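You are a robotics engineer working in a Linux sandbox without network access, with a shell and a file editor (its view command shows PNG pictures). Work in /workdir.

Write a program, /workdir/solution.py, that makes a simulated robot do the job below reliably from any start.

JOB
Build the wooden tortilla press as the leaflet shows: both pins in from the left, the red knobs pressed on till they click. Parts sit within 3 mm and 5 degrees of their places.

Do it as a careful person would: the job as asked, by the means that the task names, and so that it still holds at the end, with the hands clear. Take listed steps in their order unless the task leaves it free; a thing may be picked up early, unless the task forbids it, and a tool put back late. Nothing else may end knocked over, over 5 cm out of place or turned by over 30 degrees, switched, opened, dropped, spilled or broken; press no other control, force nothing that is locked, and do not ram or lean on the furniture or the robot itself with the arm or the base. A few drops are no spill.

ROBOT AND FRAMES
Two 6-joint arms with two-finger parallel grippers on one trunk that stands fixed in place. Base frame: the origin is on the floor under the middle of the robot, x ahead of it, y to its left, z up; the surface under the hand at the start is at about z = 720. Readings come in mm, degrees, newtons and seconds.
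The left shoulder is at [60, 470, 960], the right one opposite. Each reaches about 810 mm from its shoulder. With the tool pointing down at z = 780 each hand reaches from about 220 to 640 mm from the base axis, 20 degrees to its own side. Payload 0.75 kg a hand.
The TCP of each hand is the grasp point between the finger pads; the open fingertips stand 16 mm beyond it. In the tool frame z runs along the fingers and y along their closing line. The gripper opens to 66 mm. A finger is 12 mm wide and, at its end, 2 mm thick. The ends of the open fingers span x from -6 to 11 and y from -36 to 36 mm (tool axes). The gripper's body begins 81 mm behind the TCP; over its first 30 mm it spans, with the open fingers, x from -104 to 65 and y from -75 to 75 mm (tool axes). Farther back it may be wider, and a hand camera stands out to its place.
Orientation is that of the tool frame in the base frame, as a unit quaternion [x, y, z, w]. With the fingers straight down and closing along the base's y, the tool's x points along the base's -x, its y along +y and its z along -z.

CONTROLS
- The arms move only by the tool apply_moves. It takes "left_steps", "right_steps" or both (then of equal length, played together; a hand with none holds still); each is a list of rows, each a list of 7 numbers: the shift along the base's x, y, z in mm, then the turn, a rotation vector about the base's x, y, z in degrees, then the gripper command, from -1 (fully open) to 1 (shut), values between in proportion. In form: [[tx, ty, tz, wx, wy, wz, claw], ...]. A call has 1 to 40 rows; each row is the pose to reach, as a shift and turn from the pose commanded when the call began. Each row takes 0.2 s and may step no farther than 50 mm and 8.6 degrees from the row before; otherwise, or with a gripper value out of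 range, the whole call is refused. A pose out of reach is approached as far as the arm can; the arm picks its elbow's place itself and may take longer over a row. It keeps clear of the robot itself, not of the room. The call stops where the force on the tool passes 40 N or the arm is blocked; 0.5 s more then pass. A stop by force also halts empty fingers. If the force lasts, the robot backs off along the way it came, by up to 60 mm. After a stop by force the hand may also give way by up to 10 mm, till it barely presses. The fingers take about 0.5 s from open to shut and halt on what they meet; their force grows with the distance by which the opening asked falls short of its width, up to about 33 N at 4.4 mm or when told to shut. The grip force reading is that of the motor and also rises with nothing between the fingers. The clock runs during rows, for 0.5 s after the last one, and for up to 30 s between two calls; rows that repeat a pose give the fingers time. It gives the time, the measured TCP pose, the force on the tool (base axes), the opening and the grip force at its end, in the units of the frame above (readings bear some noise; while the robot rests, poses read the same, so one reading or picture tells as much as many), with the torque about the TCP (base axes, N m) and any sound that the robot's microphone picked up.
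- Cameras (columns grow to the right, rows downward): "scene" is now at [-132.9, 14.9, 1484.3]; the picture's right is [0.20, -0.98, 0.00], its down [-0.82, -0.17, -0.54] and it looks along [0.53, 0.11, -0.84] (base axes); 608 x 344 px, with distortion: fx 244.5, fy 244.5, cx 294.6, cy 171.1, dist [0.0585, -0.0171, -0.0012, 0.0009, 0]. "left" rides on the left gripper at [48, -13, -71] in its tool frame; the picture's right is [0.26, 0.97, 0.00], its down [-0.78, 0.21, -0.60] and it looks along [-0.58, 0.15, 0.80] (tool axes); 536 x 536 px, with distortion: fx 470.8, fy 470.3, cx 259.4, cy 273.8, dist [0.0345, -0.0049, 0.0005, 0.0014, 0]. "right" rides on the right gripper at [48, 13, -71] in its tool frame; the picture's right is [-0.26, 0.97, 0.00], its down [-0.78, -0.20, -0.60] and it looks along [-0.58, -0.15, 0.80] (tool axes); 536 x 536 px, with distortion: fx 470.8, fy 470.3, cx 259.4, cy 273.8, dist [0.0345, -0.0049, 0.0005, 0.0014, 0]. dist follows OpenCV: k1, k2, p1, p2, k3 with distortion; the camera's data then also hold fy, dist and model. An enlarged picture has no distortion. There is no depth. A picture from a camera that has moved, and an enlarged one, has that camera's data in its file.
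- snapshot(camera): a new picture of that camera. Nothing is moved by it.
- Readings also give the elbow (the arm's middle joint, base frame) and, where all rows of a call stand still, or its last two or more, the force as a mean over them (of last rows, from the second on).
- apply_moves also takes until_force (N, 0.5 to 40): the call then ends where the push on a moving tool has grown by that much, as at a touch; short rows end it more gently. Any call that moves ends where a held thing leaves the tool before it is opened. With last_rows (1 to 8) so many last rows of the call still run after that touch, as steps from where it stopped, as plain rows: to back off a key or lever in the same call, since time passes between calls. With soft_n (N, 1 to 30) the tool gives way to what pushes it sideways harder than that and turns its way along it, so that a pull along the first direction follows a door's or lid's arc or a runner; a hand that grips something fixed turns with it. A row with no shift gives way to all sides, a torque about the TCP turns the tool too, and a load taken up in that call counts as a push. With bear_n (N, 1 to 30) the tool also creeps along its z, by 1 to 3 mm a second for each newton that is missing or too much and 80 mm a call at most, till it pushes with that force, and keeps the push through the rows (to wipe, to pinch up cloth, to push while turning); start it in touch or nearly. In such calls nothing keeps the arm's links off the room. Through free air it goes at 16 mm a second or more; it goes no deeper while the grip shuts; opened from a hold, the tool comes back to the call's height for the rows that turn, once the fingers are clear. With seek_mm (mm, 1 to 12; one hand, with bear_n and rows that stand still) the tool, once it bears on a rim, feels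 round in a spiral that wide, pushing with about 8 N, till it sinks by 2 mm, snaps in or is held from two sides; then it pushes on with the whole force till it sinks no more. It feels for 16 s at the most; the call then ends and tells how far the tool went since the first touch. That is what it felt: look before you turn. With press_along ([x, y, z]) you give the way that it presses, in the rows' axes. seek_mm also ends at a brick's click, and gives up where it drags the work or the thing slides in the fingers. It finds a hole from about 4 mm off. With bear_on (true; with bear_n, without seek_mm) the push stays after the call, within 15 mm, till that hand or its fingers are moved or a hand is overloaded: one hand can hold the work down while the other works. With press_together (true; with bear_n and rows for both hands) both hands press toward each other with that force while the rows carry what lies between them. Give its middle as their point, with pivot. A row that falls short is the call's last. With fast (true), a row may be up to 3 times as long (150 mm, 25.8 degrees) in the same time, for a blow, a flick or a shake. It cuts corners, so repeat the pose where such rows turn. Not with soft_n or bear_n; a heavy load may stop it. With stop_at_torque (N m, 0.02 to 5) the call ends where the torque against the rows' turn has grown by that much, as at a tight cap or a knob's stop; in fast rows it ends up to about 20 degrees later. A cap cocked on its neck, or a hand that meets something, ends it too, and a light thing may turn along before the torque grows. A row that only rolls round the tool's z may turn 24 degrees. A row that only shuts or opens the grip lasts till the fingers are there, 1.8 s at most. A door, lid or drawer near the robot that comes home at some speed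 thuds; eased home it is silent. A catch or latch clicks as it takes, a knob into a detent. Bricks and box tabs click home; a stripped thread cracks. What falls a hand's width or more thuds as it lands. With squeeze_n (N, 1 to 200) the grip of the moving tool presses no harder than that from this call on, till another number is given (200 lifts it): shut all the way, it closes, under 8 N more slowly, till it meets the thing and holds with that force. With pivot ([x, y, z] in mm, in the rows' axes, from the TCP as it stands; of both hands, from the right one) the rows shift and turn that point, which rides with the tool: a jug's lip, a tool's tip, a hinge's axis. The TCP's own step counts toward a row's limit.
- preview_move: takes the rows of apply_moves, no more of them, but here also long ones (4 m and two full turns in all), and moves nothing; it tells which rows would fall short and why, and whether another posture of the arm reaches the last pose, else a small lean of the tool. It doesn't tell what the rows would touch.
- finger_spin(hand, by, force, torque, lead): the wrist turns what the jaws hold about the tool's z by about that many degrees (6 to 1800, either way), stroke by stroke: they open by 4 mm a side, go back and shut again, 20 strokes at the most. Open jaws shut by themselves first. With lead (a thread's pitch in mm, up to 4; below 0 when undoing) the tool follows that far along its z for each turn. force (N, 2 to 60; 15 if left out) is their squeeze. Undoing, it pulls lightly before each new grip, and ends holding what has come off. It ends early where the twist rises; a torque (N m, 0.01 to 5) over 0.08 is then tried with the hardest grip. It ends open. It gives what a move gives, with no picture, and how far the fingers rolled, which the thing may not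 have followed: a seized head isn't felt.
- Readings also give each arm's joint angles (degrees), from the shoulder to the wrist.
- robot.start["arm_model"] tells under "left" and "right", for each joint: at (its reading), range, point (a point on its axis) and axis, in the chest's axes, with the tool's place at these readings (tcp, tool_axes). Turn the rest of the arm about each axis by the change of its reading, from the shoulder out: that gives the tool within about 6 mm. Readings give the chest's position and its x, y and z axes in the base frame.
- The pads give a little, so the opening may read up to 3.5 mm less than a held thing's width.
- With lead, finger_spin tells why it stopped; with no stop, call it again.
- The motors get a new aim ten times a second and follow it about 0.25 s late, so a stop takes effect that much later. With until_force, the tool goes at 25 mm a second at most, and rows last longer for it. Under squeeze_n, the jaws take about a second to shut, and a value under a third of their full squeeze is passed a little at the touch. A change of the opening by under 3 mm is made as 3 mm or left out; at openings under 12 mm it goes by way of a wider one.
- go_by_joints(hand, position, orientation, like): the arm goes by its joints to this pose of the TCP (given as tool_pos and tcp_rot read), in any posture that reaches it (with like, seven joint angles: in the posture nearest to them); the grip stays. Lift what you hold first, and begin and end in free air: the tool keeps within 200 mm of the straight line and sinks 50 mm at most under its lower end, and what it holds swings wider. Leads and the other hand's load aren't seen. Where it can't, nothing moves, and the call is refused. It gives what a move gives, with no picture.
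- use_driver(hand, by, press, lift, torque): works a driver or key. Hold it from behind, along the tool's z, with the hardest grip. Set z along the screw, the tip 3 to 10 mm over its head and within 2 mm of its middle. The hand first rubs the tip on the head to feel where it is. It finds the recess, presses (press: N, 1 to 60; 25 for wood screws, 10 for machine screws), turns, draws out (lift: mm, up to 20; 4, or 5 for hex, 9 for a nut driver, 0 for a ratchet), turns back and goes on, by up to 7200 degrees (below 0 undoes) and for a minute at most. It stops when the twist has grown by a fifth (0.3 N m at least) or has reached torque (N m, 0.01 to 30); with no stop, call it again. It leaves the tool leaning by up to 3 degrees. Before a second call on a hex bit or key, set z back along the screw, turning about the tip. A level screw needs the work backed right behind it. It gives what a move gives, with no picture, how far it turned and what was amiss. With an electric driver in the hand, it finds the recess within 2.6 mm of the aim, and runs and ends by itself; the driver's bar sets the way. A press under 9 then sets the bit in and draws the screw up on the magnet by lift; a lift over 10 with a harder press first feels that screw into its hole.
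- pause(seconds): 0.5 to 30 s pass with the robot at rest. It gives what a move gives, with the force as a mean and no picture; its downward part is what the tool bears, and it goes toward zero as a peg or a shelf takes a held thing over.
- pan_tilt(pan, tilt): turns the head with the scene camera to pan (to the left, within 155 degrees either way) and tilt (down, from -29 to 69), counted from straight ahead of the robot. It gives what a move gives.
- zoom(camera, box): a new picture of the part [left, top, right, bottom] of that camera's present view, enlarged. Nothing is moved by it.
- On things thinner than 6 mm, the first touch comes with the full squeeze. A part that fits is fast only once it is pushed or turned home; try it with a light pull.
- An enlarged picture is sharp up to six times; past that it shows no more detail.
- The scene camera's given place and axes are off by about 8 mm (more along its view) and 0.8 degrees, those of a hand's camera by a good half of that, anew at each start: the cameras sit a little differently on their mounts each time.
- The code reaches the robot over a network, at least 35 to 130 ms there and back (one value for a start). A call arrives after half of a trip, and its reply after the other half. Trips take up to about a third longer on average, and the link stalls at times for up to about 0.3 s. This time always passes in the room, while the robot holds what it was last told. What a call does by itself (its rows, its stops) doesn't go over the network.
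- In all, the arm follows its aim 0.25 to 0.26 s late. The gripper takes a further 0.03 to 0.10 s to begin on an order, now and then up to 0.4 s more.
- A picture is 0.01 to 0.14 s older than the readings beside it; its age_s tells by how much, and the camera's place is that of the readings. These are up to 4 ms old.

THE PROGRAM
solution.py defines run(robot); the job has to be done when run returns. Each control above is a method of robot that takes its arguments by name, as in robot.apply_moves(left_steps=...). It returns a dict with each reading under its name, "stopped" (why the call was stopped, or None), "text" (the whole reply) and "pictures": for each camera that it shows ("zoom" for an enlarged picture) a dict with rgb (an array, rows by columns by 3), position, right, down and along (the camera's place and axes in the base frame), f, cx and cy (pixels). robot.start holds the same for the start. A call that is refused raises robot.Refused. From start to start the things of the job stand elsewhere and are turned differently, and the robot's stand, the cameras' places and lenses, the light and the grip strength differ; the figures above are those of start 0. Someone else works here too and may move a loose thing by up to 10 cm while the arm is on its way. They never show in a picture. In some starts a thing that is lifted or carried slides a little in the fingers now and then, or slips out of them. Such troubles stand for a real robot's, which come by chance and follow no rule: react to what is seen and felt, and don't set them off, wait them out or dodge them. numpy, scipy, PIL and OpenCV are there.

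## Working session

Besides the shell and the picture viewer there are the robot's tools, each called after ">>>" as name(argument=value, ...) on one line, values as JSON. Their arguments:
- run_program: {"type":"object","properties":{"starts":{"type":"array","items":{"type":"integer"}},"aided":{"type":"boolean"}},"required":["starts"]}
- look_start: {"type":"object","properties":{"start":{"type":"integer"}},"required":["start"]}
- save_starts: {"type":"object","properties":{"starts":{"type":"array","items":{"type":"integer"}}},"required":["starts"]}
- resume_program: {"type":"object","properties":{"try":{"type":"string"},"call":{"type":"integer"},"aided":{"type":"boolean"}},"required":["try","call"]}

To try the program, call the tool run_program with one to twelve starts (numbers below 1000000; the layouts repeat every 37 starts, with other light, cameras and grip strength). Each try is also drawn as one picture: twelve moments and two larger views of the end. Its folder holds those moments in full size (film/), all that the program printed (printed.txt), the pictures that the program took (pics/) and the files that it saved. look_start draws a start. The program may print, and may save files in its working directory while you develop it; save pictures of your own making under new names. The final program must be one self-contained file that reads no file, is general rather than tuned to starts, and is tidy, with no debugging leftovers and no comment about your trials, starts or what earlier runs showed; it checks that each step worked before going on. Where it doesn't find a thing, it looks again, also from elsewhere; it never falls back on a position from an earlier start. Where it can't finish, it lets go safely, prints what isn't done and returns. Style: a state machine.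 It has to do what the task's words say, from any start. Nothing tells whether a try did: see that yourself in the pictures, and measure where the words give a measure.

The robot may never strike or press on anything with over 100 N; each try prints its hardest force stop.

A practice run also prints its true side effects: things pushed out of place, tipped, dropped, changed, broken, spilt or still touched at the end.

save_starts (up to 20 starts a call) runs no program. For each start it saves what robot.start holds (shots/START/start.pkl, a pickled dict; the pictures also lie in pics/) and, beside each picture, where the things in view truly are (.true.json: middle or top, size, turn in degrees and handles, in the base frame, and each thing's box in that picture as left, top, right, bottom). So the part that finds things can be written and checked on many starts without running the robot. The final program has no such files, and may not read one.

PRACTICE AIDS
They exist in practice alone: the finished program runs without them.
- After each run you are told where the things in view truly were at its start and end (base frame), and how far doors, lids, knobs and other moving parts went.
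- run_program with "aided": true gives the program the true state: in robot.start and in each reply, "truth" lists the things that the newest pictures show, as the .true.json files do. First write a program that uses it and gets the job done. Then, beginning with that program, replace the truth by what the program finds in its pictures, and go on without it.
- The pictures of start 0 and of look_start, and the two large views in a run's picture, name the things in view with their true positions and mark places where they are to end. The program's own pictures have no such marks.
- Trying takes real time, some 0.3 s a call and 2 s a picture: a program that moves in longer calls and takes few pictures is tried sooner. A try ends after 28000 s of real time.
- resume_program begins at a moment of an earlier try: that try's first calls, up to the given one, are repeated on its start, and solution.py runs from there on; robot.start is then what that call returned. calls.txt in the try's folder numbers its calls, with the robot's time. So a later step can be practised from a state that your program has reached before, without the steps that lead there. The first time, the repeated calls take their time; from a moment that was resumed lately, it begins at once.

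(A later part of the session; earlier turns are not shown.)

```bash
cd /workdir; cat src/h_job.py | sed -n 480,740p
```

```text
            raise Trouble(f"there is no place to set the {part.kind} down")
        rig.park(rig.other(arm))
        self.eyes, spot = [arm], inv(self.bench.board.pose) @ rest.part
        rig.travel(arm, shifted(rest.tool, LIFTS[0]))
        for height in (LIFTS[0], 10 * Z):
            rig.settle(arm, shifted(self.bench.board.pose @ spot, height) @ inv(part.local), tolerance=1.5)
            self.watch(0)
        self.exits[arm] = (rest.opening, [shifted(arm.pose, 30 * Z)])
        rig.press({arm: (shifted(self.bench.board.pose @ spot, -3 * Z) @ inv(part.local), FINGERTIP, -Z)}, 0, 2)
        self.release(rest, part, self.bench.board)
        return State.NEXT_STEP

    def mate(self):
        """Carries the held part to its seat, lines it up, presses it in by stages and lets go."""
        rig, step, arm, part = self.rig, self.step, self.arm, self.arm.held
        mating, self.eyes = MATINGS[step.kind], [arm]
        rig.park(rig.other(arm))
        self.watch(0)
        stance = Planner(rig, self.bench, part).stance(arm, self.held_grasp(), self.seat(step), self.gates(), least=0.2)
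        if stance is None:
            return State.SET_ASIDE
        self.take(part, inv(self.seat(step)) @ stance.tool)

        def goal(offset):
            """The tool's pose, the nose and the way. A pin is steered by the hole that it has to enter next."""
            ahead = step.guides[np.digitize(offset[1], (79, 51))] if step.kind == "pin" else None
            T = self.seat(step, ahead and [ahead]) @ pose(offset) @ inv(part.local)
            return T, carry(part.local, mating.nose), self.way(step.kind)

        if step.kind == "knob":
            self.touch_pin(step.guides[0])
        if step.kind == "pin":
            self.back_upright(step, stance)
        if step.kind in SLIDING:
            self.post_watcher(stance)
        rig.travel(arm, goal(mating.gates[0])[0])
        for gate in mating.gates:
            for _ in range(4):
                T, nose, way = goal(gate)
                rig.settle(arm, T, nose, 2.5 if gate is mating.gates[0] else 1.0, way)
                self.exits[arm] = (stance.opening, [goal(mating.gates[0])[0]])
                if not self.watch(0):
                    return State.MATE
                if apart(T, goal(gate)[0])[0] < (8 if gate is mating.gates[0] else 2.0):
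                    break
        T, nose, way = goal(mating.gates[-1])
        rig.settle(arm, T, nose, 0.6, way)
        rig.heard = ""
        for depth in mating.stages:
            self.exits[arm] = (stance.opening, [goal(gate)[0] for gate in mating.gates[::-1]])
            self.insert(goal, depth)
            if depth and step.kind in SLIDING:
                rig.settle(arm, *goal(depth * Z)[:2], 0.6, way if depth > 25 else self.way("pin"), free=False)
        if step.kind == "knob":
            self.snap_knob(lambda: goal(0 * Z))
        if step.kind in SLIDING:
            self.trim(stance)
        if step.kind == "pin":
            self.thread(step, part, 0, 1)
            arm.held = None
        self.release(stance, part, self.placed[step.guides[0]] if step.kind == "knob" else self.base)
        self.placed[step] = part
        if step.kind == "knob":
            self.push_pin(step.guides[0])
        return State.NEXT_STEP

    def insert(self, goal, depth):
        """Presses the held part on to a stage. Where it sticks, it is eased back, lined up again and rubbed round."""
        rig, arm, mating = self.rig, self.arm, MATINGS[self.step.kind]
        for radius in (0, 0, 2, 3.5):
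            if radius:
                _, nose, way = goal(0 * Z)
                rig.move({arm: arm.circling(nose, way, radius)}, {arm: (nose, 4 * way)})
            short = self.misfit(self.step, arm.held)[0]
            for stop in np.linspace(short, depth, 2 + int(max(short - depth, 0) / mating.stride))[1:]:
                if rig.press({arm: goal(-stop * mating.way)}, 1, 4) > 3:
                    break
            if not self.watch(1):
                raise Trouble(f"the {self.step.kind} has shifted in the fingers")
            short = self.misfit(self.step, arm.held)[0]
            if short < depth + (2.5 if depth else mating.slack):
                return
            T, nose, way = goal(-(short + 1.5) * mating.way)
            rig.move({arm: arm.correction(T, nose, 0.6)}, {arm: (nose, 0 * Z)})
        raise Trouble(f"the {self.step.kind} does not go in")

    def trim(self, stance):
        """Lets the part lie, looks whether its hole lines up, and slides it along with a fresh pinch till it does."""
        rig, arm, part = self.rig, self.arm, self.arm.held
        offset, grasp, arm.held = inv(self.seat(self.step)) @ part.pose, inv(part.local), None
        for _ in range(4):
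            flat = self.seat(self.step) @ pose(offset[:3, 3] * (1, 1, 0), turn_of(offset) * Z)
            self.belief.put(part, self.base, flat, spread((2, 1, 0.15), (0.1, 0.1, 0.8)))
            rig.grip(arm, stance.opening)
            self.look_at_base(carry(part.pose, MATINGS[part.kind].nose), 0.5)
            offset = inv(self.seat(self.step)) @ part.pose
            if abs(offset[0, 3]) < 0.8:
                return
            rig.settle(arm, shifted(part.pose @ grasp, 1.5 * Z))
            rig.grip(arm, 0)
            rig.settle(arm, shifted(arm.pose, -offset[0, 3] * self.base.pose[:3, 0]), tolerance=0.3, free=False)
            offset[0, 3] = 0
        self.belief.loosen(part, spread((2, 1, 0), (0, 0, 0.8)))

    def post_watcher(self, stance):
        """The working hand hides the lid or lever as it goes in, so the other hand's camera watches from the side."""
        arm, other, part = self.arm, self.rig.other(self.arm), self.arm.held
        pieces = [*hand_pieces(arm.name, stance.opening), (part.kind, part.local)]
        swept = [(kind, shifted(stance.tool, gate) @ T) for gate in (0 * Z, *self.gates()) for kind, T in pieces]
        spot = carry(self.seat(self.step), 0.6 * MATINGS[part.kind].nose + 12 * Z)
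        if other.held:
            return
        other.opening = WIDE_OPEN
        for distance in (270, 330, 400):
            if (T := self.rig.vantage(other, spot, (0.1, -other.side, -0.6), distance, swept)) is not None:
                self.rig.travel(other, T)
                self.eyes = [arm, other]
                return

    def back_upright(self, step, stance):
        """Sets the right fingers against the top of the block or post that a pin enters last, so that it cannot tip."""
        upright = self.placed[step.guides[-1]]
        point = MEETINGS[upright.kind] + (0, SHAPES[upright.kind].skin[:, 1].min(), 10)
        left_hand = [(kind, stance.tool @ T) for kind, T in hand_pieces("left", stance.opening)]
        self.set_fingers(upright, {self.rig.right: point}, -self.way("pin"), keep_off=left_hand)
        self.loosen_press(1)
        self.eyes = [self.arm]

    def touch_pin(self, step):
        """Sets the left fingers on a pin's head and pushes the pin home; they stay there."""
        self.set_fingers(self.placed[step], {self.rig.left: PIN_HEAD * Y}, self.way("pin"))
        self.push_pin(step)

    def push_pin(self, step):
        """Pushes a pin home with the left fingers, which are on its head."""
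        pin, way, arm = self.placed[step], self.way("pin"), self.rig.left
        for _ in range(8):
            short = max(self.misfit(step, pin)[0], 0)
            made = self.shove({arm: min(short + 1.2, 15) * way}, way, 5)[arm] @ way
            self.thread(step, pin, min(made, short), 1 + abs(made) / 3)
            self.look_at_base(pin.at, 1.5)
            if self.misfit(step, pin)[0] < 1.3:
                return
        raise Trouble("the pin does not go home")

    def snap_knob(self, goal):
        """Presses knob and pin together, harder and harder, till the knob is heard to take."""
        rig, left, right = self.rig, self.rig.left, self.rig.right
        backing, way = left.q, self.way("knob")
        for force in (4, 9, 14, 18, 22, 26, 30, 34):
            T, nose, _ = goal()
            done = rig.move({right: right.correction(T, nose, 3), left: [backing]}, {right: (nose, force * way), left: (FINGERTIP, -force * way)})
            if "snap" in rig.heard or "click" in rig.heard:
                self.clicked.add(self.step)
            if self.step in self.clicked or not done:
                break
        rig.move({right: [right.q], left: [left.q]}, {right: (), left: ()})
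        self.belief.loosen(self.placed[self.step.guides[0]], spread((0.2, 1.5, 0.2), 0.2))

    def push_home(self):
        """Pushes a pin, or a knob on its pin, the rest of the way with shut fingers."""
        step, part, right = self.step, self.placed[self.step], self.rig.right
        self.rig.park(right)
        self.touch_pin(step if step.kind == "pin" else step.guides[0])
        if step.kind == "knob" and step not in self.clicked:
            self.rig.heard = ""
            self.set_fingers(part, {right: -KNOB_LENGTH * Y}, self.way("knob"))
            T = shifted(right.pose, self.misfit(step, part)[0] * self.way("knob"))
            self.snap_knob(lambda: (T, FINGERTIP, None))
            self.belief.loosen(part, spread((0.3, 3, 0.3), 1))
            self.withdraw(right)
            self.look_at_base(part.at, 1)
            self.push_pin(step.guides[0])
        return State.NEXT_STEP

    def let_go(self):
        """The job cannot be finished: what the hands hold is set down."""
        self.arm = next((arm for arm in self.rig.arms if arm.held), None)
        if self.arm is None:
            return State.RETURN_BASE
        self.set_aside()
        return State.LET_GO

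    def return_base(self):
        """Slides the base home with two fingertips on its near face, and nudges it sideways where the brackets catch it."""
        rig, bench = self.rig, self.bench
        self.eyes = []
        rig.park(*rig.arms)
        self.look_at_base(self.base.at, 0.5)
        near, far = bench.base_ends
        if bench.base_is_home:
            return State.REPORT
        if bench.along > -4 and abs(near[1]) > 0.6:
            return self.nudge_base(0)
        if -37 < bench.along < -26 and abs(far[1]) > 0.8:
            return self.nudge_base(1)
        # The near edge lies on the table at first. When the base tips on to the board, the fingers have to be set anew.
        low = near[2] < -3
        height = 8 if low else 21
        points = {arm: np.array([-120, 78 * arm.side, height - near[2] - BASE_THICKNESS]) for arm in rig.arms}
        self.set_fingers(self.base, points, X, (-bench.along - 110 * low) * X)
        self.eyes = []
        for stop in (-185, -150, -112, -90, -70, -50, -34, -17, 1.5):
            if stop < min(bench.along + 6, 0):
                continue
            self.slide_base(points, height, stop)
            if low and stop > -130:
                break
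            self.look_at_base(self.base.at, 0)
            if bench.along < stop - 5 or (stop == -34 and abs(bench.base_ends[1, 1]) > 0.8):
                break
        self.belief.loosen(self.base, spread((1, 1, 2), (0.5, 1, 0.5)))
        return State.RETURN_BASE

    def slide_base(self, points, height, stop):
        """Pushes the base on to a stop of its track and steers it toward the middle line, with the fingertips at a height."""
        bench, board = self.bench, self.bench.board
        most = 0.2 * (stop - bench.along)
        near, far = bench.base_ends[:, 1] - bench.base_ends[:, 1].clip(-most, most)
        course = pose((stop, (near + far) / 2, 0), (far - near) / 240 / DEGREE * Z) @ pose(-stop * X)
        target = shifted(board.pose @ course @ resting_base(min(stop, -2)), max(stop + 2, 0) * X)
        moves = {arm: carry(target, point) - carry(self.base.pose, point) for arm, point in points.items()}
        for arm, move in moves.items():
            move[2] = board.at[2] + height - carry(arm.pose, FINGERTIP)[2]
        lacking = np.mean([moves[arm] - made for arm, made in self.shove(moves, X, 8).items()], axis=0)
        self.belief.put(self.base, board, shifted(target, -lacking[0] * X), spread((2.5, 2, 2), (0.5, 1.5, 1)))

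    def nudge_base(self, end):
        """Pushes the base's near (0) or far (1) end sideways on to the middle line."""
        side = np.sign(self.bench.base_ends[end, 1])
        arm, way = self.rig.left if side > 0 else self.rig.right, -side * Y
        self.set_fingers(self.base, {arm: ((-60, 55)[end], 85 * side, -13)}, way)
        for _ in range(5):
            error = self.bench.base_ends[end, 1] * side
            if error < 0.45:
                break
            self.shove({arm: 0.75 * error * way}, way, 10)
            self.belief.loosen(self.base, spread((0.3, 0.5 + error / 2, 1.5), (0.5, 0.7, 0.2 + error / 8)))
            self.look_at_base(self.base.at, 0)
        return State.RETURN_BASE

    def report(self):
        """Takes the hands clear, has a last look, and says what is not done."""
        self.rig.park(*self.rig.arms)
        for part in self.placed.values():
            self.belief.loosen(part, spread(0.4, 0.4))
        self.eyes = []
        self.look_at_base(self.base.at, 0.5)
        undone = [step.name for step in STEPS if step not in self.placed or not self.sits(step, 3.0)]
        if not self.bench.base_is_home:
            undone.append("base back in its brackets")
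        print("Not done: " + ", ".join(undone) if undone else "The tortilla press is built.")
        return State.DONE


def run(robot):
    Job(robot).run()
```

```bash
cd /workdir; cat src/g_grasps.py; cat src/d_search.py
```

```text
# ------------------------------------------------------------------------------------------------ planning grasps

# Where a part can be pinched: the closing axis, the width, the point between the pads, and how poor a hold that is.
GRIPS = {"block": [(X, 32, (0, 0, 28), 0), (Y, 22, (0, 0, 28), 0.5), (Z, 58, (0, 0, 15), 3)],
         "post": [(X, 32, (0, 0, 52), 0), (Y, 30, (0, 0, 48), 0.3)],
         "lid": [(Y, 40, (-11, 0, 29), 0)],
         "bar": [(Y, 32, (0, 0, 0), 0), (Y, 32, (22, 0, 0), 1.5), (Z, 14, (0, 0, 0), 1)],
         "lever": [(Y, 24, (0, 0, 0), 0), (Z, 24, (0, 0, 0), 1)],
         "pin": [(X, 22, (0, 8, 0), 0), (X, 10, (0, -25, 0), 2)],
         "knob": [(X, 22, (0, -10, 0), 0), (Y, 19, (0, -9.5, 0), 2)]}
# A loose part may be met a little askew, so that the jaws turn it as they shut: the tool's turn, and its cost.
SKEWS = [(0 * Z, 0), *((sign * turn, cost) for turn, cost in ((15 * Z, 2.5), (30 * Z, 6), (10 * X, 4)) for sign in (1, -1))]
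LIFTS = [40 * Z, 18 * Z]


class Grasp:
    """The tool's pose in a part's axes, the width between the pads, and how poor a hold it is."""

    def __init__(self, T, width, cost=0.0, family=None):
        self.pose, self.width, self.cost, self.family = T, width, cost, family


@functools.cache
def grasps(kind):
    found, seen = [], set()
    for (across, width, point, cost), sign, angle in itertools.product(GRIPS[kind], (1, -1), range(0, 360, 15)):
        T, along = pose(point), carry(pose(turn=angle * across), np.roll(across, 1))
        T[:3, :3] = np.c_[np.cross(sign * across, along), sign * across, along]
        family = min(tuple((S @ T).round(2).ravel()) for S in SYMMETRIES[kind])
        if family not in seen:
            seen.add(family)
            found += [Grasp(T @ pose(depth * Z - FINGERTIP), width, cost + (11 - depth) / 5, family) for depth in (11, 8, 5.5, 3.5, 1.5)]
    return found


def standoff(kind, T):
    """How far the tool, at the pose T in a part's axes, has to draw back for the fingers to be well clear of the part."""
    points = carry(inv(T), SHAPES[kind].skin)
    return max(35.0, FINGERTIP[2] + 12 - points[np.abs(points[:, 0] - FINGERTIP[0]) < 20, 2].min(initial=0))


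class Stance(NamedTuple):
    """An arm at a part: the part's pose, the tool's pose, and how wide the jaws can open there."""
    cost: float
    arm: Arm
    grasp: Grasp
    part: np.ndarray
    tool: np.ndarray
    opening: float

    @property
    def price(self):
        return self.cost + self.grasp.cost


class Planner:
    """Finds grasps that suit a part both where it lies and where it has to go."""

    def __init__(self, rig, bench, part):
        self.bench, self.part, self.kind = bench, part, part.kind
        self.clutter = rig.clutter([part, *(arm.tool for arm in rig.arms)])
        self.itself = Cluster([(part.kind, np.eye(4))])

    @staticmethod
    def effort(arm, T, offsets):
        lean = np.arccos(np.clip(-T[2, 2], -1, 1)) / DEGREE
        if lean > 72 or (strain := arm.strain(T)) == np.inf:
            return np.inf
        return (strain + arm.strain(shifted(T, offsets[0]))) / 2 + (lean / 50) ** 2

    def stance(self, arm, grasp, T, offsets, skews=SKEWS[:1], least=1.8):
        """The best way to have the part at the pose T, or at one that looks the same, and to carry it by the offsets."""
        options, best = [], None
        for S, (turn, penalty) in itertools.product(SYMMETRIES[self.kind], skews):
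            askew = grasp.pose @ pose(10 * Z, turn) @ pose(-10 * Z)
            options.append((penalty + self.effort(arm, T @ S @ askew, offsets), T @ S, askew))
        for cost, part, askew in sorted(options, key=lambda option: option[0])[:8]:
            tool, back = part @ askew, standoff(self.kind, askew)
            if cost >= (best.cost if best else np.inf) or arm.strain(tool @ pose(-back * Z)) == np.inf:
                continue
            for play in (14, 8) if np.allclose(askew, grasp.pose) else (30, 20):
                opening = min(grasp.width + play, WIDE_OPEN)
                opened, shut = empty_hand(arm.name, opening), empty_hand(arm.name, grasp.width)
                checks = [(self.clutter, opened, tool), (self.itself, opened, askew),
                          *((self.clutter, opened, tool @ pose(-share * back * Z)) for share in (0.4, 1)),
                          *((self.clutter, shut, shifted(tool, offset)) for offset in (0 * Z, *offsets))]
                room = 30.0
                for cluster, hand, where in checks:
                    room = min(room, cluster.clearance(hand, where)) if room >= least else room
                total = cost + 0.6 * max(6 - room, 0) + 2 * max(2 - room, 0)
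                if room >= least and total < (best.cost if best else np.inf):
                    best = Stance(total, arm, grasp, part, tool, opening)
        return best

    def stances(self, arms, T, offsets, skews=SKEWS[:1], least=1.8):
        found = (self.stance(arm, grasp, T, offsets, skews, least) for arm in arms for grasp in grasps(self.kind))
        return {(stance.arm, stance.grasp): stance for stance in found if stance}

    @staticmethod
    def blindness(stance, nose, way):
        """How badly the hand's camera sees the part's nose go in."""
        camera = stance.tool @ stance.arm.camera.local
        sight = unit(carry(stance.part, nose) - camera[:3, 3])
        return 2 * max(abs(sight @ way) - 0.6, 0) + 4 * (sight @ camera[:3, 2] < 0.87)

    def direct(self, picks, places, nose, way):
        """The cost and the stance at the pick of the best grasp that serves at both ends."""
        options = [(pick.price + places[key].cost + self.blindness(places[key], nose, way), pick)
                   for key, pick in picks.items() if key in places]
        return min(options, key=lambda option: option[0], default=(np.inf, None))

    def rests(self):
        """Poses in which the part could wait for another grasp, in an empty cradle or on the table, and how poor each is."""
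        board, rolls = self.bench.board, self.kind in ("pin", "knob")
        for T in (board.pose @ pose(place) for place in STOCK[self.kind] if rolls):
            if not self.bench.overlaps(self.part, T):
                yield T, 0.0
        for (x, y), up in itertools.product(((350, 190), (350, -190), (340, 330), (340, -330)), UPWARD[self.kind]):
            for T in resting_poses(self.kind, up, 30):
                penalty = carry(T, SHAPES[self.kind].middle)[2] / 20 + (4 if rolls and up[2] else 0)
                T = shifted(T, (x, y + board.at[1], board.at[2] - BOARD_THICKNESS))
                if self.clutter.clearance(self.itself, shifted(T, 12 * Z)) > 10:
                    yield T, penalty

    def staged(self, picks, places):
        """The best way by a rest on the table: its cost, the stance at the pick and the stance at the rest."""
        def families(stances):
            found = {}
            for stance in sorted(stances, key=lambda stance: stance.price):
                found.setdefault((stance.arm, stance.grasp.family), []).append(stance)
            return list(found.values())[:24]

        def legs(groups, T):
            variants = [T @ S for S in SYMMETRIES[self.kind][::max(1, len(SYMMETRIES[self.kind]) // 8)]]
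            efforts = [min(self.effort(group[0].arm, V @ group[0].grasp.pose, LIFTS) for V in variants) for group in groups]
            return sorted(((group[0].price + effort, group) for group, effort in zip(groups, efforts)), key=lambda leg: leg[0])

        def checked(options, T):
            for stance in (stance for cost, group in options[:8] if cost < np.inf for stance in group):
                if rest := self.stance(stance.arm, stance.grasp, T, LIFTS):
                    return stance.price + rest.cost, stance, rest
            return np.inf, None, None

        picks, places, best = families(picks), families(places), (np.inf, None, None)
        options = []
        for T, penalty in self.rests():
            if picks and (first := legs(picks, T))[0][0] < np.inf:
                second = legs(places, T)
                options.append((penalty + first[0][0] + (second[0][0] if places else 0), penalty, T, first, second))
        for least, penalty, T, first, second in sorted(options, key=lambda option: option[0]):
            if least >= best[0]:
                break
            cost, pick, rest = checked(first, T)
            cost += penalty + (checked(second, T)[0] if places else 0)
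            best = min(best, (cost, pick, rest), key=lambda option: option[0])
        return best


def touching(rig, arm, body, point, way, ahead=0 * X, keep_off=()):
    """A tool pose in which the shut fingers touch a body near a point, ready to push along `way` and to go on by `ahead`."""
    hand, target = empty_hand(arm.name, 0), Cluster([(body.kind, body.pose)])
    tools, options, best = [arm.tool for arm in rig.arms], [], (np.inf, None)
    clutter, fixed = rig.clutter(tools, keep_off, body), rig.clutter([*tools, body])
    for heading, lean, roll in itertools.product(range(0, 360, 15), (10, 14, 18, 24, 32, 45, 58), range(0, 360, 15)):
        rotation = pointing(heading, lean, roll)
        T = shifted(rotation, point - carry(rotation, FINGERTIP))
        if (square := rotation[:3, 2] @ way) > -0.13 and (strain := arm.strain(T)) < np.inf:
            options.append(((strain + arm.strain(shifted(T, ahead))) / 2 + 4 * (1 - square), T))
    for cost, T in sorted(options, key=lambda option: option[0]):
        if cost >= best[0]:
            break
        back = 0.0
        while back < 15 and (gap := target.clearance(hand, shifted(T, -back * way))) < -0.2:
            back -= gap
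        T = shifted(T, -back * way)
        room = min([clutter.clearance(hand, T), *(fixed.clearance(hand, shifted(T, ahead * k / 5)) for k in range(1, 6) if ahead.any())])
        if back < 15 and room > 0.5 and clutter.clearance(hand, shifted(T, -6 * way)) > -1:
            best = min(best, (cost + back / 4 + 0.6 * max(8 - room, 0), T), key=lambda option: option[0])
    if best[1] is None:
        raise Trouble(f"the {arm.name} fingers cannot get at the {body.kind}")
    return best[1]

# ------------------------------------------------------------------------------------------------ searching for a thing

def grid(low, high, step):
    lines = [np.linspace(a, b, int(round((b - a) / step)) + 1) for a, b in zip(low, high)]
    return np.stack(np.meshgrid(*lines, indexing="ij"), axis=-1).reshape(-1, len(low))


PATCHES = {
    "block": {"brown": grid((-12, -7, 4), (12, 7, 40), 12)},
    "post": {"brown": grid((-12, -11, 4), (12, 11, 76), 18)},
    "bar": {"maroon": grid((-47, -11, 0), (47, 11, 0), 11)},
    "lid": {"pale": grid((-88, -76, 12), (58, 76, 12), 36)},
    "lever": {"pale": grid((-108, -6, 0), (40, 6, 0), 12), "green": grid((56, -6, 0), (108, 6, 0), 12)},
    "base": {"pale": grid((-110, -75, -4), (110, 75, -4), 40), "red": grid((-120, -52, -13.6), (-120, 52, -13.6), 13)},
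    "pin": {"dark": grid((-5, 3, -5), (5, 11, 5), 5)},
    "knob": {"red": grid((-5, -15, -5), (5, -4, 5), 5)},
    "finger": {"black": grid((-1, 3, -20), (7, 3, 10), 5)}}


class Search:
    """Rates guesses at a body's pose by the edges and colours in some views; what others hide counts for nothing."""

    CELL = 4

    def __init__(self, belief, views, without, coarse):
        self.views, self.coarse = views, coarse
        self.depths = {view: self.depth_map(belief, view, without) for view in views}

    def depth_map(self, belief, view, without):
        columns, rows = (np.arange(self.CELL / 2, size + self.CELL, self.CELL) for size in view.size)
        pixels = np.stack(np.meshgrid(columns, rows), axis=-1)
        rays = unit(np.c_[(pixels.reshape(-1, 2) - view.centre) / view.focus, np.ones(len(rows) * len(columns))])
        depth = np.full(len(rays), np.inf)
        for body in belief.solids(without):
            if body.kind != "board":
                camera = inv(body.pose) @ view.pose
                depth = np.minimum(depth, SHAPES[body.kind].cast(camera[:3, 3], rays @ camera[:3, :3].T))
        return cv2.erode(depth.reshape(len(rows), len(columns)).astype(np.float32), np.ones((2, 2)))

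    def shows(self, view, points):
        pixels = view.project(points)
        column, row = np.moveaxis((pixels.clip(0, view.size - 1) / self.CELL).astype(int), -1, 0)
        return pixels, view.inside(pixels) & (length(points - view.pose[:3, 3]) < self.depths[view][row, column] + 8)

    def tinted(self, kind, points):
        """Which points could lie inside a thing of this kind, by their colour in the views that show them."""
        support, doubt = np.zeros(len(points)), np.zeros(len(points))
        for view in self.views:
            pixels, shown = self.shows(view, points)
            match = np.max([view.colours(pixels + aside, colour) for colour in PATCHES[kind] for aside in grid((-4, -4), (4, 4), 4)], axis=0)
            support, doubt = support + shown * match, doubt + shown * (1 - match)
        return (support > 0.5) & (doubt < 0.5 * support)

    def rate(self, kind, T, shifts):
        """For the pose T moved by each shift: the evidence for it, and how many views' worth of it is in sight."""
        shape, merit, seen = SHAPES[kind], np.zeros(len(shifts)), np.zeros(len(shifts))
        cells = np.floor((shifts - shifts.min(axis=0)) / 60)
        for cell in np.unique(cells, axis=0):
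            group = np.flatnonzero((cells == cell).all(axis=1))
            middle = shifts[group].mean(axis=0)
            here, aside = shifted(T, middle), (shifts[group] - middle)[:, None]
            for view in self.views:
                eye = carry(inv(here), view.pose[:3, 3])
                points, chosen = shape.contour(eye)
                chosen = np.flatnonzero(chosen)
                chosen = chosen[::max(1, len(chosen) // 90)]
                chosen = chosen[~shape.hides(eye, points[chosen])]
                points = carry(here, points[chosen])
                normals = view.normals(points, shape.tangents[chosen] @ here[:3, :3].T)
                pixels, shown = self.shows(view, points + aside)
                outline = view.outlines(pixels, normals, 1.5 / (self.coarse * view.scale(points.mean(axis=0))))
                merit[group] += np.mean(shown * (outline - 0.25), axis=1)
                seen[group] += shown.mean(axis=1)
                for colour, patch in PATCHES[kind].items():
                    pixels, shown = self.shows(view, carry(here, patch) + aside)
                    merit[group] += np.mean(shown * (view.colours(pixels, colour) - 0.7), axis=1) / len(PATCHES[kind])
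        return merit, seen

    def weigh(self, body, share):
        """The same for a fitted body, with the share of its edges that the fit has found."""
        merit, seen = (value[0] for value in self.rate(body.kind, body.pose, np.zeros((1, 3))))
        return merit + (share - 0.6) * seen, seen
```

```bash
cd /workdir; cat src/e_robot.py
```

```text
# ------------------------------------------------------------------------------------------------ clearance

MARGINS = {"knuckle": 3, "left": 7, "right": 7, "forearm": 10, "leaflet": 15, "shirt": 10, "platform": 2}


class Cluster:
    """Several posed shapes as one set of points and solids, for measuring clearances. Rough models get a margin."""

    def __init__(self, pieces):
        solids = [np.c_[normals @ T[:3, :3].T, -bounds - MARGINS.get(kind, 0) - normals @ T[:3, :3].T @ T[:3, 3]]
                  for kind, T in pieces for normals, bounds, *_ in SHAPES[kind].solids]
        planes = np.array([np.resize(solid, (max(map(len, solids)), 4)) for solid in solids], np.float32)
        self.normals, self.offsets = planes[..., :3].transpose(1, 0, 2), planes[..., 3].T[..., None]
        self.points = np.vstack([carry(T, SHAPES[kind].skin) for kind, T in pieces]).astype(np.float32)
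        self.margins = np.concatenate([np.full(len(SHAPES[kind].skin), MARGINS.get(kind, 0), np.float32) for kind, _ in pieces])
        self.low, self.high = self.points.min(axis=0) - 45, self.points.max(axis=0) + 45

    def distance(self, other, T):
        points = carry(T, other.points).astype(np.float32)
        close = np.all((points > self.low) & (points < self.high), axis=1)
        if not close.any():
            return 30.0
        points, margins = points[close], other.margins[close]
        middle, half = (points.max(axis=0) + points.min(axis=0)) / 2, np.ptp(points, axis=0) / 2
        near = (self.normals @ middle - np.abs(self.normals) @ half + self.offsets[..., 0]).max(axis=0) < 40
        gaps = (self.normals[:, near] @ points.T + self.offsets[:, near]).max(axis=0) - margins
        return float(gaps.min(initial=30.0))

    def clearance(self, other, T):
        """The gap, up to 30 mm, to another cluster that stands at the pose T."""
        return min(self.distance(other, T), other.distance(self, inv(T)))


# ------------------------------------------------------------------------------------------------ the robot

class Trouble(Exception):
    """A step has gone wrong in a way that a fresh look and another attempt may mend."""


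WANDER = spread(0.8, 0.3)
PARK = {name: shifted(pointing(0, 0), (330, 470 * side, 990)) for name, side in SIDES.items()}


def reported_pose(reply, name):
    T = pose(reply[name + "_tool_pos"])
    T[:3, :3] = Rotation.from_quat(reply[name + "_tcp_rot"]).as_matrix()
    return T


def jaw_poses(gap):
    return [pose(gap / 2 * Y), np.diag([1.0, -1, 1, 1]) @ pose(gap / 2 * Y)]


def hand_pieces(name, gap):
    return [(name, np.eye(4)), *((kind, T) for kind in ("finger", "knuckle") for T in jaw_poses(gap))]


@functools.cache
def empty_hand(name, gap):
    return Cluster(hand_pieces(name, gap))


class Arm:
    """One arm: where it truly is, and the commands that bring its soft, sticky joints to given angles."""

    # For each joint: by how much the command must usually lead it to move it down or up, and its N m for each degree.
    LEAD = np.array([[-0.17, 0.15], [-2.3, -0.2], [-0.65, 0.2], [-0.2, 0.15], [-0.35, 0.15], [-0.15, 0.15]])
    LEAD_RANGE = np.array([[1.0], [2.6], [1.9], [1.6], [1.6], [1.6]])
    STIFFNESS = np.array([3.25, 3.25, 3.4, 1.2, 1.2, 0.5])

    def __init__(self, name, belief, start):
        self.name, self.side, self.belief = name, SIDES[name], belief
        self.linkage = belief.add(Linkage(self.side), Linkage.SPREAD)
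        self.tool = belief.add(Body(name, self.linkage), WANDER)
        mount = inv(reported_pose(start, name)) @ picture_pose(start["pictures"][name])
        self.camera = belief.add(Body(None, self.tool, mount), spread(3.5, 0.35))
        self.sighted = False
        self.fingers = [belief.add(Body("finger", self.tool)) for _ in range(2)]
        self.knuckles = [belief.add(Body("knuckle", finger)) for finger in self.fingers]
        self.forearm = belief.add(Body("forearm", self.tool))
        self.linkage.q = np.delete(start[name + "_joint angles"], 2)
        self.aim, self.opening, self.held, self.grasp = reported_pose(start, name), WIDE_OPEN, None, None
        self.lead, self.lead_doubt = self.LEAD.copy(), np.zeros((6, 2, 2))
        self.command, self.sense = self.q, np.zeros(6, int)
        self.unsettle(1.0)
        self.read(start)

    @property
    def q(self):
        return self.linkage.q

    @property
    def pose(self):
        return self.tool.pose

    def read(self, reply):
        """Takes in new readings. The part of the error that the joints do not explain changes as the hand travels."""
        angles, reported = np.delete(reply[self.name + "_joint angles"], 2), reported_pose(reply, self.name)
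        rounded, weights = forward(self.side, angles), np.array([0.6, 0.6, 0.6, 0.7, 0.7, 0.7])
        miss = np.r_[reported[:3, 3] - rounded[:3, 3], turn_of(reported @ inv(rounded))] * weights
        J = jacobian(self.side, angles, reported[:3, 3]) * weights[:, None]
        before, self.linkage.q = self.pose, angles + np.linalg.solve(J.T @ J + np.eye(6), J.T @ miss)
        distance, angle = apart(before, self.pose)
        if distance + angle > 0.5:
            self.belief.fade(self.tool, np.exp(-(distance + 3 * angle + 4) / 500), WANDER)
            self.unsettle((distance + 3 * angle) / 400)
        self.gap, self.force = reply[self.name + "_finger_gap"], np.array(reply[self.name + "_contact_force"])
        for finger, T in zip(self.fingers, jaw_poses(self.gap)):
            finger.local = T
        frames, _, tool = links(self.side, self.q)
        self.forearm.local = inv(tool) @ frames[3]

    def pose_at(self, q):
        return self.linkage.solve(q)[0] @ self.tool.local

    def joints_for(self, T, like=None, rounds=3):
        """The readings at which the tool truly has the pose T, or None."""
        error = inv(forward(self.side, self.q)) @ self.pose
        for turn in range(rounds):
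            q = inverse(self.side, T @ inv(error), like)
            if q is None:
                return None
            if turn < rounds - 1:
                error = inv(forward(self.side, q)) @ self.pose_at(q)
        return q if np.all((q > JOINT_LOW + 2) & (q < JOINT_HIGH - 2)) else None

    def strain(self, T):
        """How awkward a tool pose is: near full stretch, near a straight wrist or near a joint's limit."""
        q = self.joints_for(T, rounds=2) if T[2, 2] < 0 and wrist_reach(self.side, T) < 615 else None
        if q is None or q[2] < 31 or q[4] < 14:
            return np.inf
        margins = np.minimum(q - JOINT_LOW, JOINT_HIGH - q)
        if margins.min() < 4.5:
            return np.inf
        return np.sum(np.clip([(66 - q[2]) / 15, (40 - q[4]) / 15, *(25 - margins) / 12], 0, None) ** 2) + (q[3] / 120) ** 2 + (q[5] / 150) ** 2

    def hand(self):
        """The gripper with its load, in the tool's axes."""
        load = [(self.held.kind, self.held.local)] if self.held else []
        return Cluster(hand_pieces(self.name, max(self.gap, self.opening)) + load)

    def line(self, *poses, step=12.0):
        """Joint angles, one set a row, along straight lines through the poses."""
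        path, here = [self.q], self.pose
        for T in poses:
            distance, angle = apart(here, T)
            count = int(max(distance / step, angle * 4 / step)) + 1
            for k in range(1, count + 1):
                path.append(self.joints_for(blend(here, T, k / count), path[-1]))
                if path[-1] is None:
                    raise Trouble(f"the {self.name} arm cannot reach along its line")
            here = T
        return path[1:]

    def swing(self, start, goal, step=32.0):
        """Joint angles, one set a row, of an even swing that starts and ends gently."""
        probes = [forward(self.side, start + share * (goal - start)) for share in np.linspace(0, 1, 7)]
        pace = max(max(distance / step, angle * 5 / step) for distance, angle in map(apart, probes, probes[1:]))
        count = int(7.5 * pace) + 1
        shares = np.arange(1, count + 1) / count
        return [start + (share - np.sin(2 * np.pi * share) / (9 * np.pi)) * (goal - start) for share in shares]

    def correction(self, T, nose, slack):
        """A short path that brings `nose`, a point in the tool's axes, to its place at the pose T.

        The wrist's joints move in jerks, so they stay where they are unless they are off by more than `slack`.
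        """
        goal = self.joints_for(T, self.q)
        if goal is None:
            raise Trouble(f"a pose is out of the {self.name} arm's reach")
        goal[3:] = np.where(np.abs(goal - self.q)[3:] > slack, goal[3:], self.q[3:])
        for _ in range(2):
            point = carry(self.pose_at(goal), nose)
            J = jacobian(self.side, goal, point)[:3, :3]
            goal[:3] += np.linalg.solve(J, carry(T, nose) - point)
        goal[:3] = np.where(np.abs(goal - self.q)[:3] * length(J.T) > 0.3, goal[:3], self.q[:3])
        count = int(apart(self.pose, self.pose_at(goal))[0] / 4) + 1
        return [self.q + (goal - self.q) * (k + 1) / count for k in range(count)]

    def circling(self, nose, way, radius):
        """A path that takes the nose round its present place, across `way`, in a spiral that widens and narrows again."""
        steer = np.linalg.inv(jacobian(self.side, self.q, carry(self.pose, nose))[:3, :3])
        across = unit(np.cross(way, X if abs(way[0]) < 0.7 else Y))
        return [self.q + np.r_[steer @ carry(pose(turn=way * 36 * k), across) * radius * min(k / 14, 1, (30 - k) / 5), 0, 0, 0]
                for k in range(1, 31)]

    def commands(self, path, nose=FINGERTIP, force=0 * Z):
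        """The commanded poses for a path along which the nose exerts a force.

        A joint that moves is led by its friction, after its slack is taken up.
        """
        commands, last, self.sense = [], self.q, np.zeros(6, int)
        torques = force @ jacobian(self.side, self.q, carry(self.pose, nose))[:3] / DEGREE / 1000
        middle, half = self.lead.mean(axis=1) + torques / self.STIFFNESS, (self.lead[:, 1] - self.lead[:, 0]) / 2
        for q in path:
            self.sense = np.where(np.abs(q - last) > 0.005, np.sign(q - last), self.sense).astype(int)
            if not commands:
                commands.append(last + middle + 0.8 * self.sense * half)
            commands.append(q + middle + self.sense * half)
            last = q
        self.command = commands[-1]
        return [forward(self.side, np.clip(q, JOINT_LOW, JOINT_HIGH)) for q in commands]

    def unsettle(self, share):
        """The joints' leads change with the posture and the load."""
        self.lead_doubt += np.array([0.06, 0.6, 0.4, 0.08, 0.15, 0.05])[:, None, None] ** 2 * min(share, 1) * [[1, 0.5], [0.5, 1]]

    def learn(self):
        """After a move in free air, each joint that moved has stopped where its lead just fails to move it on."""
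        for joint in np.flatnonzero(self.sense):
            way, doubt = int(self.sense[joint] > 0), self.lead_doubt[joint]
            gain = doubt[way] / (doubt[way, way] + (0.08, 0.12, 0.14, 0.25, 0.25, 0.25)[joint] ** 2)
            surprise, most = self.command[joint] - self.q[joint] - self.lead[joint, way], (0.5, 1.5, 1.0, 1.2, 1.2, 1.2)[joint]
            self.lead[joint] += gain * np.clip(surprise, -most, most)
            self.lead[joint].sort()
            doubt -= np.outer(gain, doubt[way])
        self.lead = np.clip(self.lead, self.LEAD - self.LEAD_RANGE, self.LEAD + self.LEAD_RANGE)
        self.unsettle(0.01)

    def rows(self, poses):
        claw = float(np.clip(1 - 2 * self.opening / WIDE_OPEN, -1, 1))
        rows = [[*map(float, T[:3, 3] - self.aim[:3, 3]), *map(float, turn_of(T @ inv(self.aim))), claw] for T in poses]
        self.aim = poses[-1]
        return rows


class Rig:
    """The robot with its belief about the room: moving, looking, and keeping the two in step."""

    def __init__(self, robot):
        self.robot, self.belief = robot, Belief()
        self.room = Body()
        self.eye = self.belief.add(Body(None, self.room), spread(8, 0.6))
        self.belief.add(Body("platform", self.room))
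        self.arms = [Arm(name, self.belief, robot.start) for name in SIDES]
        self.left, self.right = self.arms
        self.lenses = {name: {key: picture[key] for key in ("f", "cx", "cy", "dist")} | {"size": picture["rgb"].shape[1::-1]}
                       for name, picture in robot.start["pictures"].items()}
        self.heard = ""

    def call(self, name, **arguments):
        reply = getattr(self.robot, name)(**arguments)
        if "left_tool_pos" in reply:
            for arm in self.arms:
                arm.read(reply)
        self.heard += reply["text"]
        return reply

    def anchor(self):
        """Makes the commanded poses known ones, which hold the arms where they are."""
        for arm in self.arms:
            q = np.clip(arm.q + arm.lead.mean(axis=1), JOINT_LOW, JOINT_HIGH)
            arm.aim, arm.sense = forward(arm.side, q), np.zeros(6, int)
            try:
                self.call("go_by_joints", hand=arm.name, position=arm.aim[:3, 3].tolist(), like=np.insert(q, 2, 0).tolist(),
                          orientation=Rotation.from_matrix(arm.aim[:3, :3]).as_quat().tolist())
            except self.robot.Refused:
                arm.aim = forward(arm.side, arm.q)  # A call that was stopped leaves the command about there.

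    def send(self, plans):
        """Plays commanded poses, a list for each arm, in rows that keep to the limits. False if they were cut short."""
        count = max(map(len, plans.values()))
        rows, last = {arm: [] for arm in plans}, {arm: arm.aim for arm in plans}
        for k in range(count):
            goal = {arm: poses[min(k, len(poses) - 1)] for arm, poses in plans.items()}
            parts = 1 + int(max(max(distance / 48, angle / 8.3) for distance, angle in (apart(last[arm], goal[arm]) for arm in plans)))
            for arm in plans:
                rows[arm] += [blend(last[arm], goal[arm], (part + 1) / parts) for part in range(parts)]
            last = goal
        for first in range(0, max(map(len, rows.values())), 40):
            reply = self.call("apply_moves", **{arm.name + "_steps": arm.rows(rows[arm][first:first + 40]) for arm in plans})
            if reply["stopped"] or "out of reach" in reply["text"]:
                self.anchor()
                return False
        return True

    def move(self, paths, pushes=None):
        """Moves arms along their paths of joint angles. `pushes` gives nose and force for those that are in touch."""
        pushes = pushes or {}
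        done = self.send({arm: (poses := arm.commands(path, *pushes.get(arm, ()))) + poses[-1:] for arm, path in paths.items()})
        for arm in paths:
            if done and arm not in pushes:
                arm.learn()
        return done

    def grip(self, arm, opening):
        """Opens or shuts the jaws while the arm holds still."""
        arm.opening = opening
        self.move({arm: [arm.q] * 2})

    def follow(self, arm, *poses, step=12.0):
        """Moves the tool through free air along straight lines."""
        if not self.move({arm: arm.line(*poses, step=step)}):
            raise Trouble(f"the {arm.name} hand met something")

    def settle(self, arm, T, nose=FINGERTIP, tolerance=1.0, way=0 * Z, free=True):
        """Brings a point of the tool to its place at the pose T; errors along `way` count less. If not free, it may be in touch."""
        if apart(arm.pose, T)[0] > 12:
            self.follow(arm, T)
        for turn in range(9 if free else 3):
            miss, slack = carry(T, nose) - carry(arm.pose, nose), (0.3 + 0.3 * tolerance) * (1 + turn / 3)
            path = arm.correction(T, nose, slack)
            if length(miss - 0.7 * (miss @ way) * way) < tolerance * (1 + turn / 8) and np.all(path[-1][3:] == arm.q[3:]):
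                break
            if not self.move({arm: path}, None if free else {arm: ()}):
                raise Trouble(f"the {arm.name} hand met something")

    def press(self, goals, first, most, tolerance=0.8):
        """Brings noses to their places against resistance; `goals` gives each arm's pose, nose and way.

        The force added rises from `first` to `most` newtons as needed. Gives the distance that is still lacking.
        """
        forces = dict.fromkeys(goals, first)
        while True:
            done = self.move({arm: arm.correction(T, nose, 1.5) for arm, (T, nose, _) in goals.items()},
                             {arm: (nose, forces[arm] * way) for arm, (_, nose, way) in goals.items()})
            lacking = {arm: (carry(T, nose) - carry(arm.pose, nose)) @ way for arm, (T, nose, way) in goals.items()}
            behind = [arm for arm in goals if lacking[arm] > tolerance]
            if not done or not behind or any(forces[arm] >= most for arm in behind):
                return max(lacking.values())
            for arm in behind:
                forces[arm] = min(most, forces[arm] + np.clip(0.8 * lacking[arm], 1, 4))

    def other(self, arm):
        return self.right if arm is self.left else self.left

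    def clutter(self, without, more=(), but=None):
        """The solids, less one and less all that ride on the bodies `without`, and further pairs of kind and pose."""
        return Cluster([*((body.kind, body.pose) for body in self.belief.solids([but]) if not any(map(body.rides_on, without))), *more])

    def route(self, arm, goal):
        """A path to the joint angles `goal` that stays clear of everything, over higher ground if need be."""
        hand, clutter, ends, best = arm.hand(), self.clutter([arm.tool]), (arm.q, goal), (-np.inf, None)
        poses = [arm.pose_at(q) for q in ends]
        room = [clutter.clearance(hand, T) for T in poses]
        for lifts in ((0, 0), (40, 0), (0, 40), (40, 40), (90, 40), (40, 90), (90, 90), (160, 160), (240, 240)):
            stops = [ends[0], *(self.raised(arm, q, T, lift) for q, T, lift in zip(ends, poses, lifts) if lift), ends[1]]
            path = [q for a, b in zip(stops, stops[1:]) for q in arm.swing(a, b)]
            spare = np.inf
            for a, b in zip([arm.q] + path, path):
                for T in (arm.pose_at((a + b) / 2), arm.pose_at(b)):
                    need = min(20, *(gap + 0.15 * apart(T, end)[0] - 1 for gap, end in zip(room, poses)))
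                    spare = min(spare, clutter.clearance(hand, T) - need)
                if spare < min(best[0], 0):
                    break
            if spare >= 0:
                return path
            best = max(best, (spare, path), key=lambda option: option[0])
        if best[0] < -15:
            raise Trouble(f"the {arm.name} hand has no clear way")
        return best[1]

    @staticmethod
    def raised(arm, q, T, lift):
        """The joint angles for a pose higher up, drawn toward the shoulder as far as the reach demands."""
        inward = unit((shoulder(arm.side) - T[:3, 3]) * (1, 1, 0))
        for back in range(0, 200, 10):
            above = shifted(T, lift * Z + back * inward)
            if wrist_reach(arm.side, above) < 590 and (joints := arm.joints_for(above, q, 2)) is not None:
                return joints
        return q

    def travel(self, arm, T):
        """Takes the tool to a pose by a clear route."""
        goal = arm.joints_for(T)
        if goal is None:
            raise Trouble(f"a pose is out of the {arm.name} arm's reach")
        if not self.move({arm: self.route(arm, goal)}):
            raise Trouble(f"the {arm.name} hand met something on its way")

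    def park(self, *arms):
        """Takes hands to their places at the sides. One that is hemmed in tries again when the other has gone."""
        for turn, arm in enumerate([*arms, *arms[:-1]]):
            try:
                if apart(arm.pose, PARK[arm.name])[0] > 40:
                    self.travel(arm, PARK[arm.name])
            except Trouble:
                if turn >= len(arms) - 1:
                    raise

    def turn_head(self, pan, tilt):
        self.call("pan_tilt", pan=pan, tilt=tilt)
        picture = self.call("zoom", camera="scene", box=[0, 0, *self.lenses["scene"]["size"]])["pictures"]["zoom"]
        self.belief.put(self.eye, self.room, picture_pose(picture), spread(8, 0.6))

    def shoot(self, arm=None, at=None, width=np.inf):
        """A view of an arm's camera, or of the head's, enlarged till it is about `width` mm high round a point."""
        name, camera = (arm.name, arm.camera) if arm else ("scene", self.eye)
        lens = self.lenses[name]
        size = np.array(lens["size"], float)
        box, middle = size, size / 2
        if at is not None:
            local = carry(inv(camera.pose), at)
            box = size * np.clip(width * lens["f"] / local[2] / size[1], 1 / 6, 1)
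            slope = local[:2] / local[2]
            middle = slope * (1 + lens["dist"][0] * slope @ slope) * lens["f"] + (lens["cx"], lens["cy"])
            middle = np.clip(middle, box / 2, size - box / 2)
        reply = self.call("zoom", camera=name, box=np.r_[middle - box / 2, middle + box / 2].round(1).tolist())
        view = View(reply["pictures"]["zoom"], camera)
        view.pose = camera.pose
        return view

    def look(self, views, bodies):
        """Updates the belief with the views, and gives the share of its edges that each body showed, with all that ride on it.

        Bodies that are not where they should be are left out of the update; those out of sight are not listed.
        """
        saved, shares = self.belief.save(), {}
        bodies = [body for body in bodies if body.known]
        for _ in range(3):
            found = self.belief.fit(views, bodies) if bodies else {}
            for body in bodies:
                counts = np.array([result for (_, other), result in found.items() if other.rides_on(body)]).reshape(-1, 2)
                if counts[:, 0].sum() >= 15:
                    shares[body] = float(np.average(counts[:, 1], weights=counts[:, 0]))
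            missing = [body for body in bodies if shares.get(body, 1) < 0.25]
            if not missing:
                break
            bodies = [body for body in bodies if body not in missing]
            self.belief.restore(saved)
        return shares

    def fit_camera_mount(self, arm, view):
        """Finds how the camera sits on the hand, from the open fingers in its view."""
        saved = self.belief.save()
        for step in (1.5, 0.7, 0.3):
            search, shifts = Search(self.belief, [view], self.belief.bodies, step), step * grid((-9,) * 3, (9,) * 3, 1)
            merit = sum(search.rate("finger", finger.pose, shifts)[0] for finger in arm.fingers) - (length(shifts) / 40) ** 2
            arm.camera.local = shifted(arm.camera.local, -shifts[merit.argmax()] @ arm.pose[:3, :3])
            view.pose = arm.camera.pose
        found = self.belief.fit([view], arm.fingers, [0])
        if len(found) == 2 and min(share for _, share in found.values()) > 0.6:
            return True
        self.belief.restore(saved)
        view.pose = arm.camera.pose
        return False

    def vantage(self, arm, at, sight, distance, keep_off=()):
        """A free and easy tool pose from which the camera has a point in the clear part of its view, about along `sight`.

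        `keep_off` lists further pairs of kind and pose to stay clear of.
        """
        axis, options = unit(np.array([0, -0.15, 1])), []
        for heading, lean, roll in itertools.product(range(0, 360, 30), (10, 25, 40), range(0, 360, 30)):
            rotation = pointing(heading, lean, roll)
            camera = rotation @ arm.camera.local
            miss = np.arccos(np.clip(camera[:3, :3] @ axis @ unit(np.array(sight, float)), -1, 1)) / DEGREE
            if miss < 40:
                T = shifted(rotation, at - carry(camera, axis * distance))
                options.append((arm.strain(T) + (miss / 12) ** 2 + apart(T, arm.pose)[1] / 90, T))
        hand, clutter = arm.hand(), self.clutter([arm.tool], keep_off)
        for cost, T in sorted(options, key=lambda option: option[0]):
            if cost < np.inf and clutter.clearance(hand, T) > 22:
                return T
        return None
```

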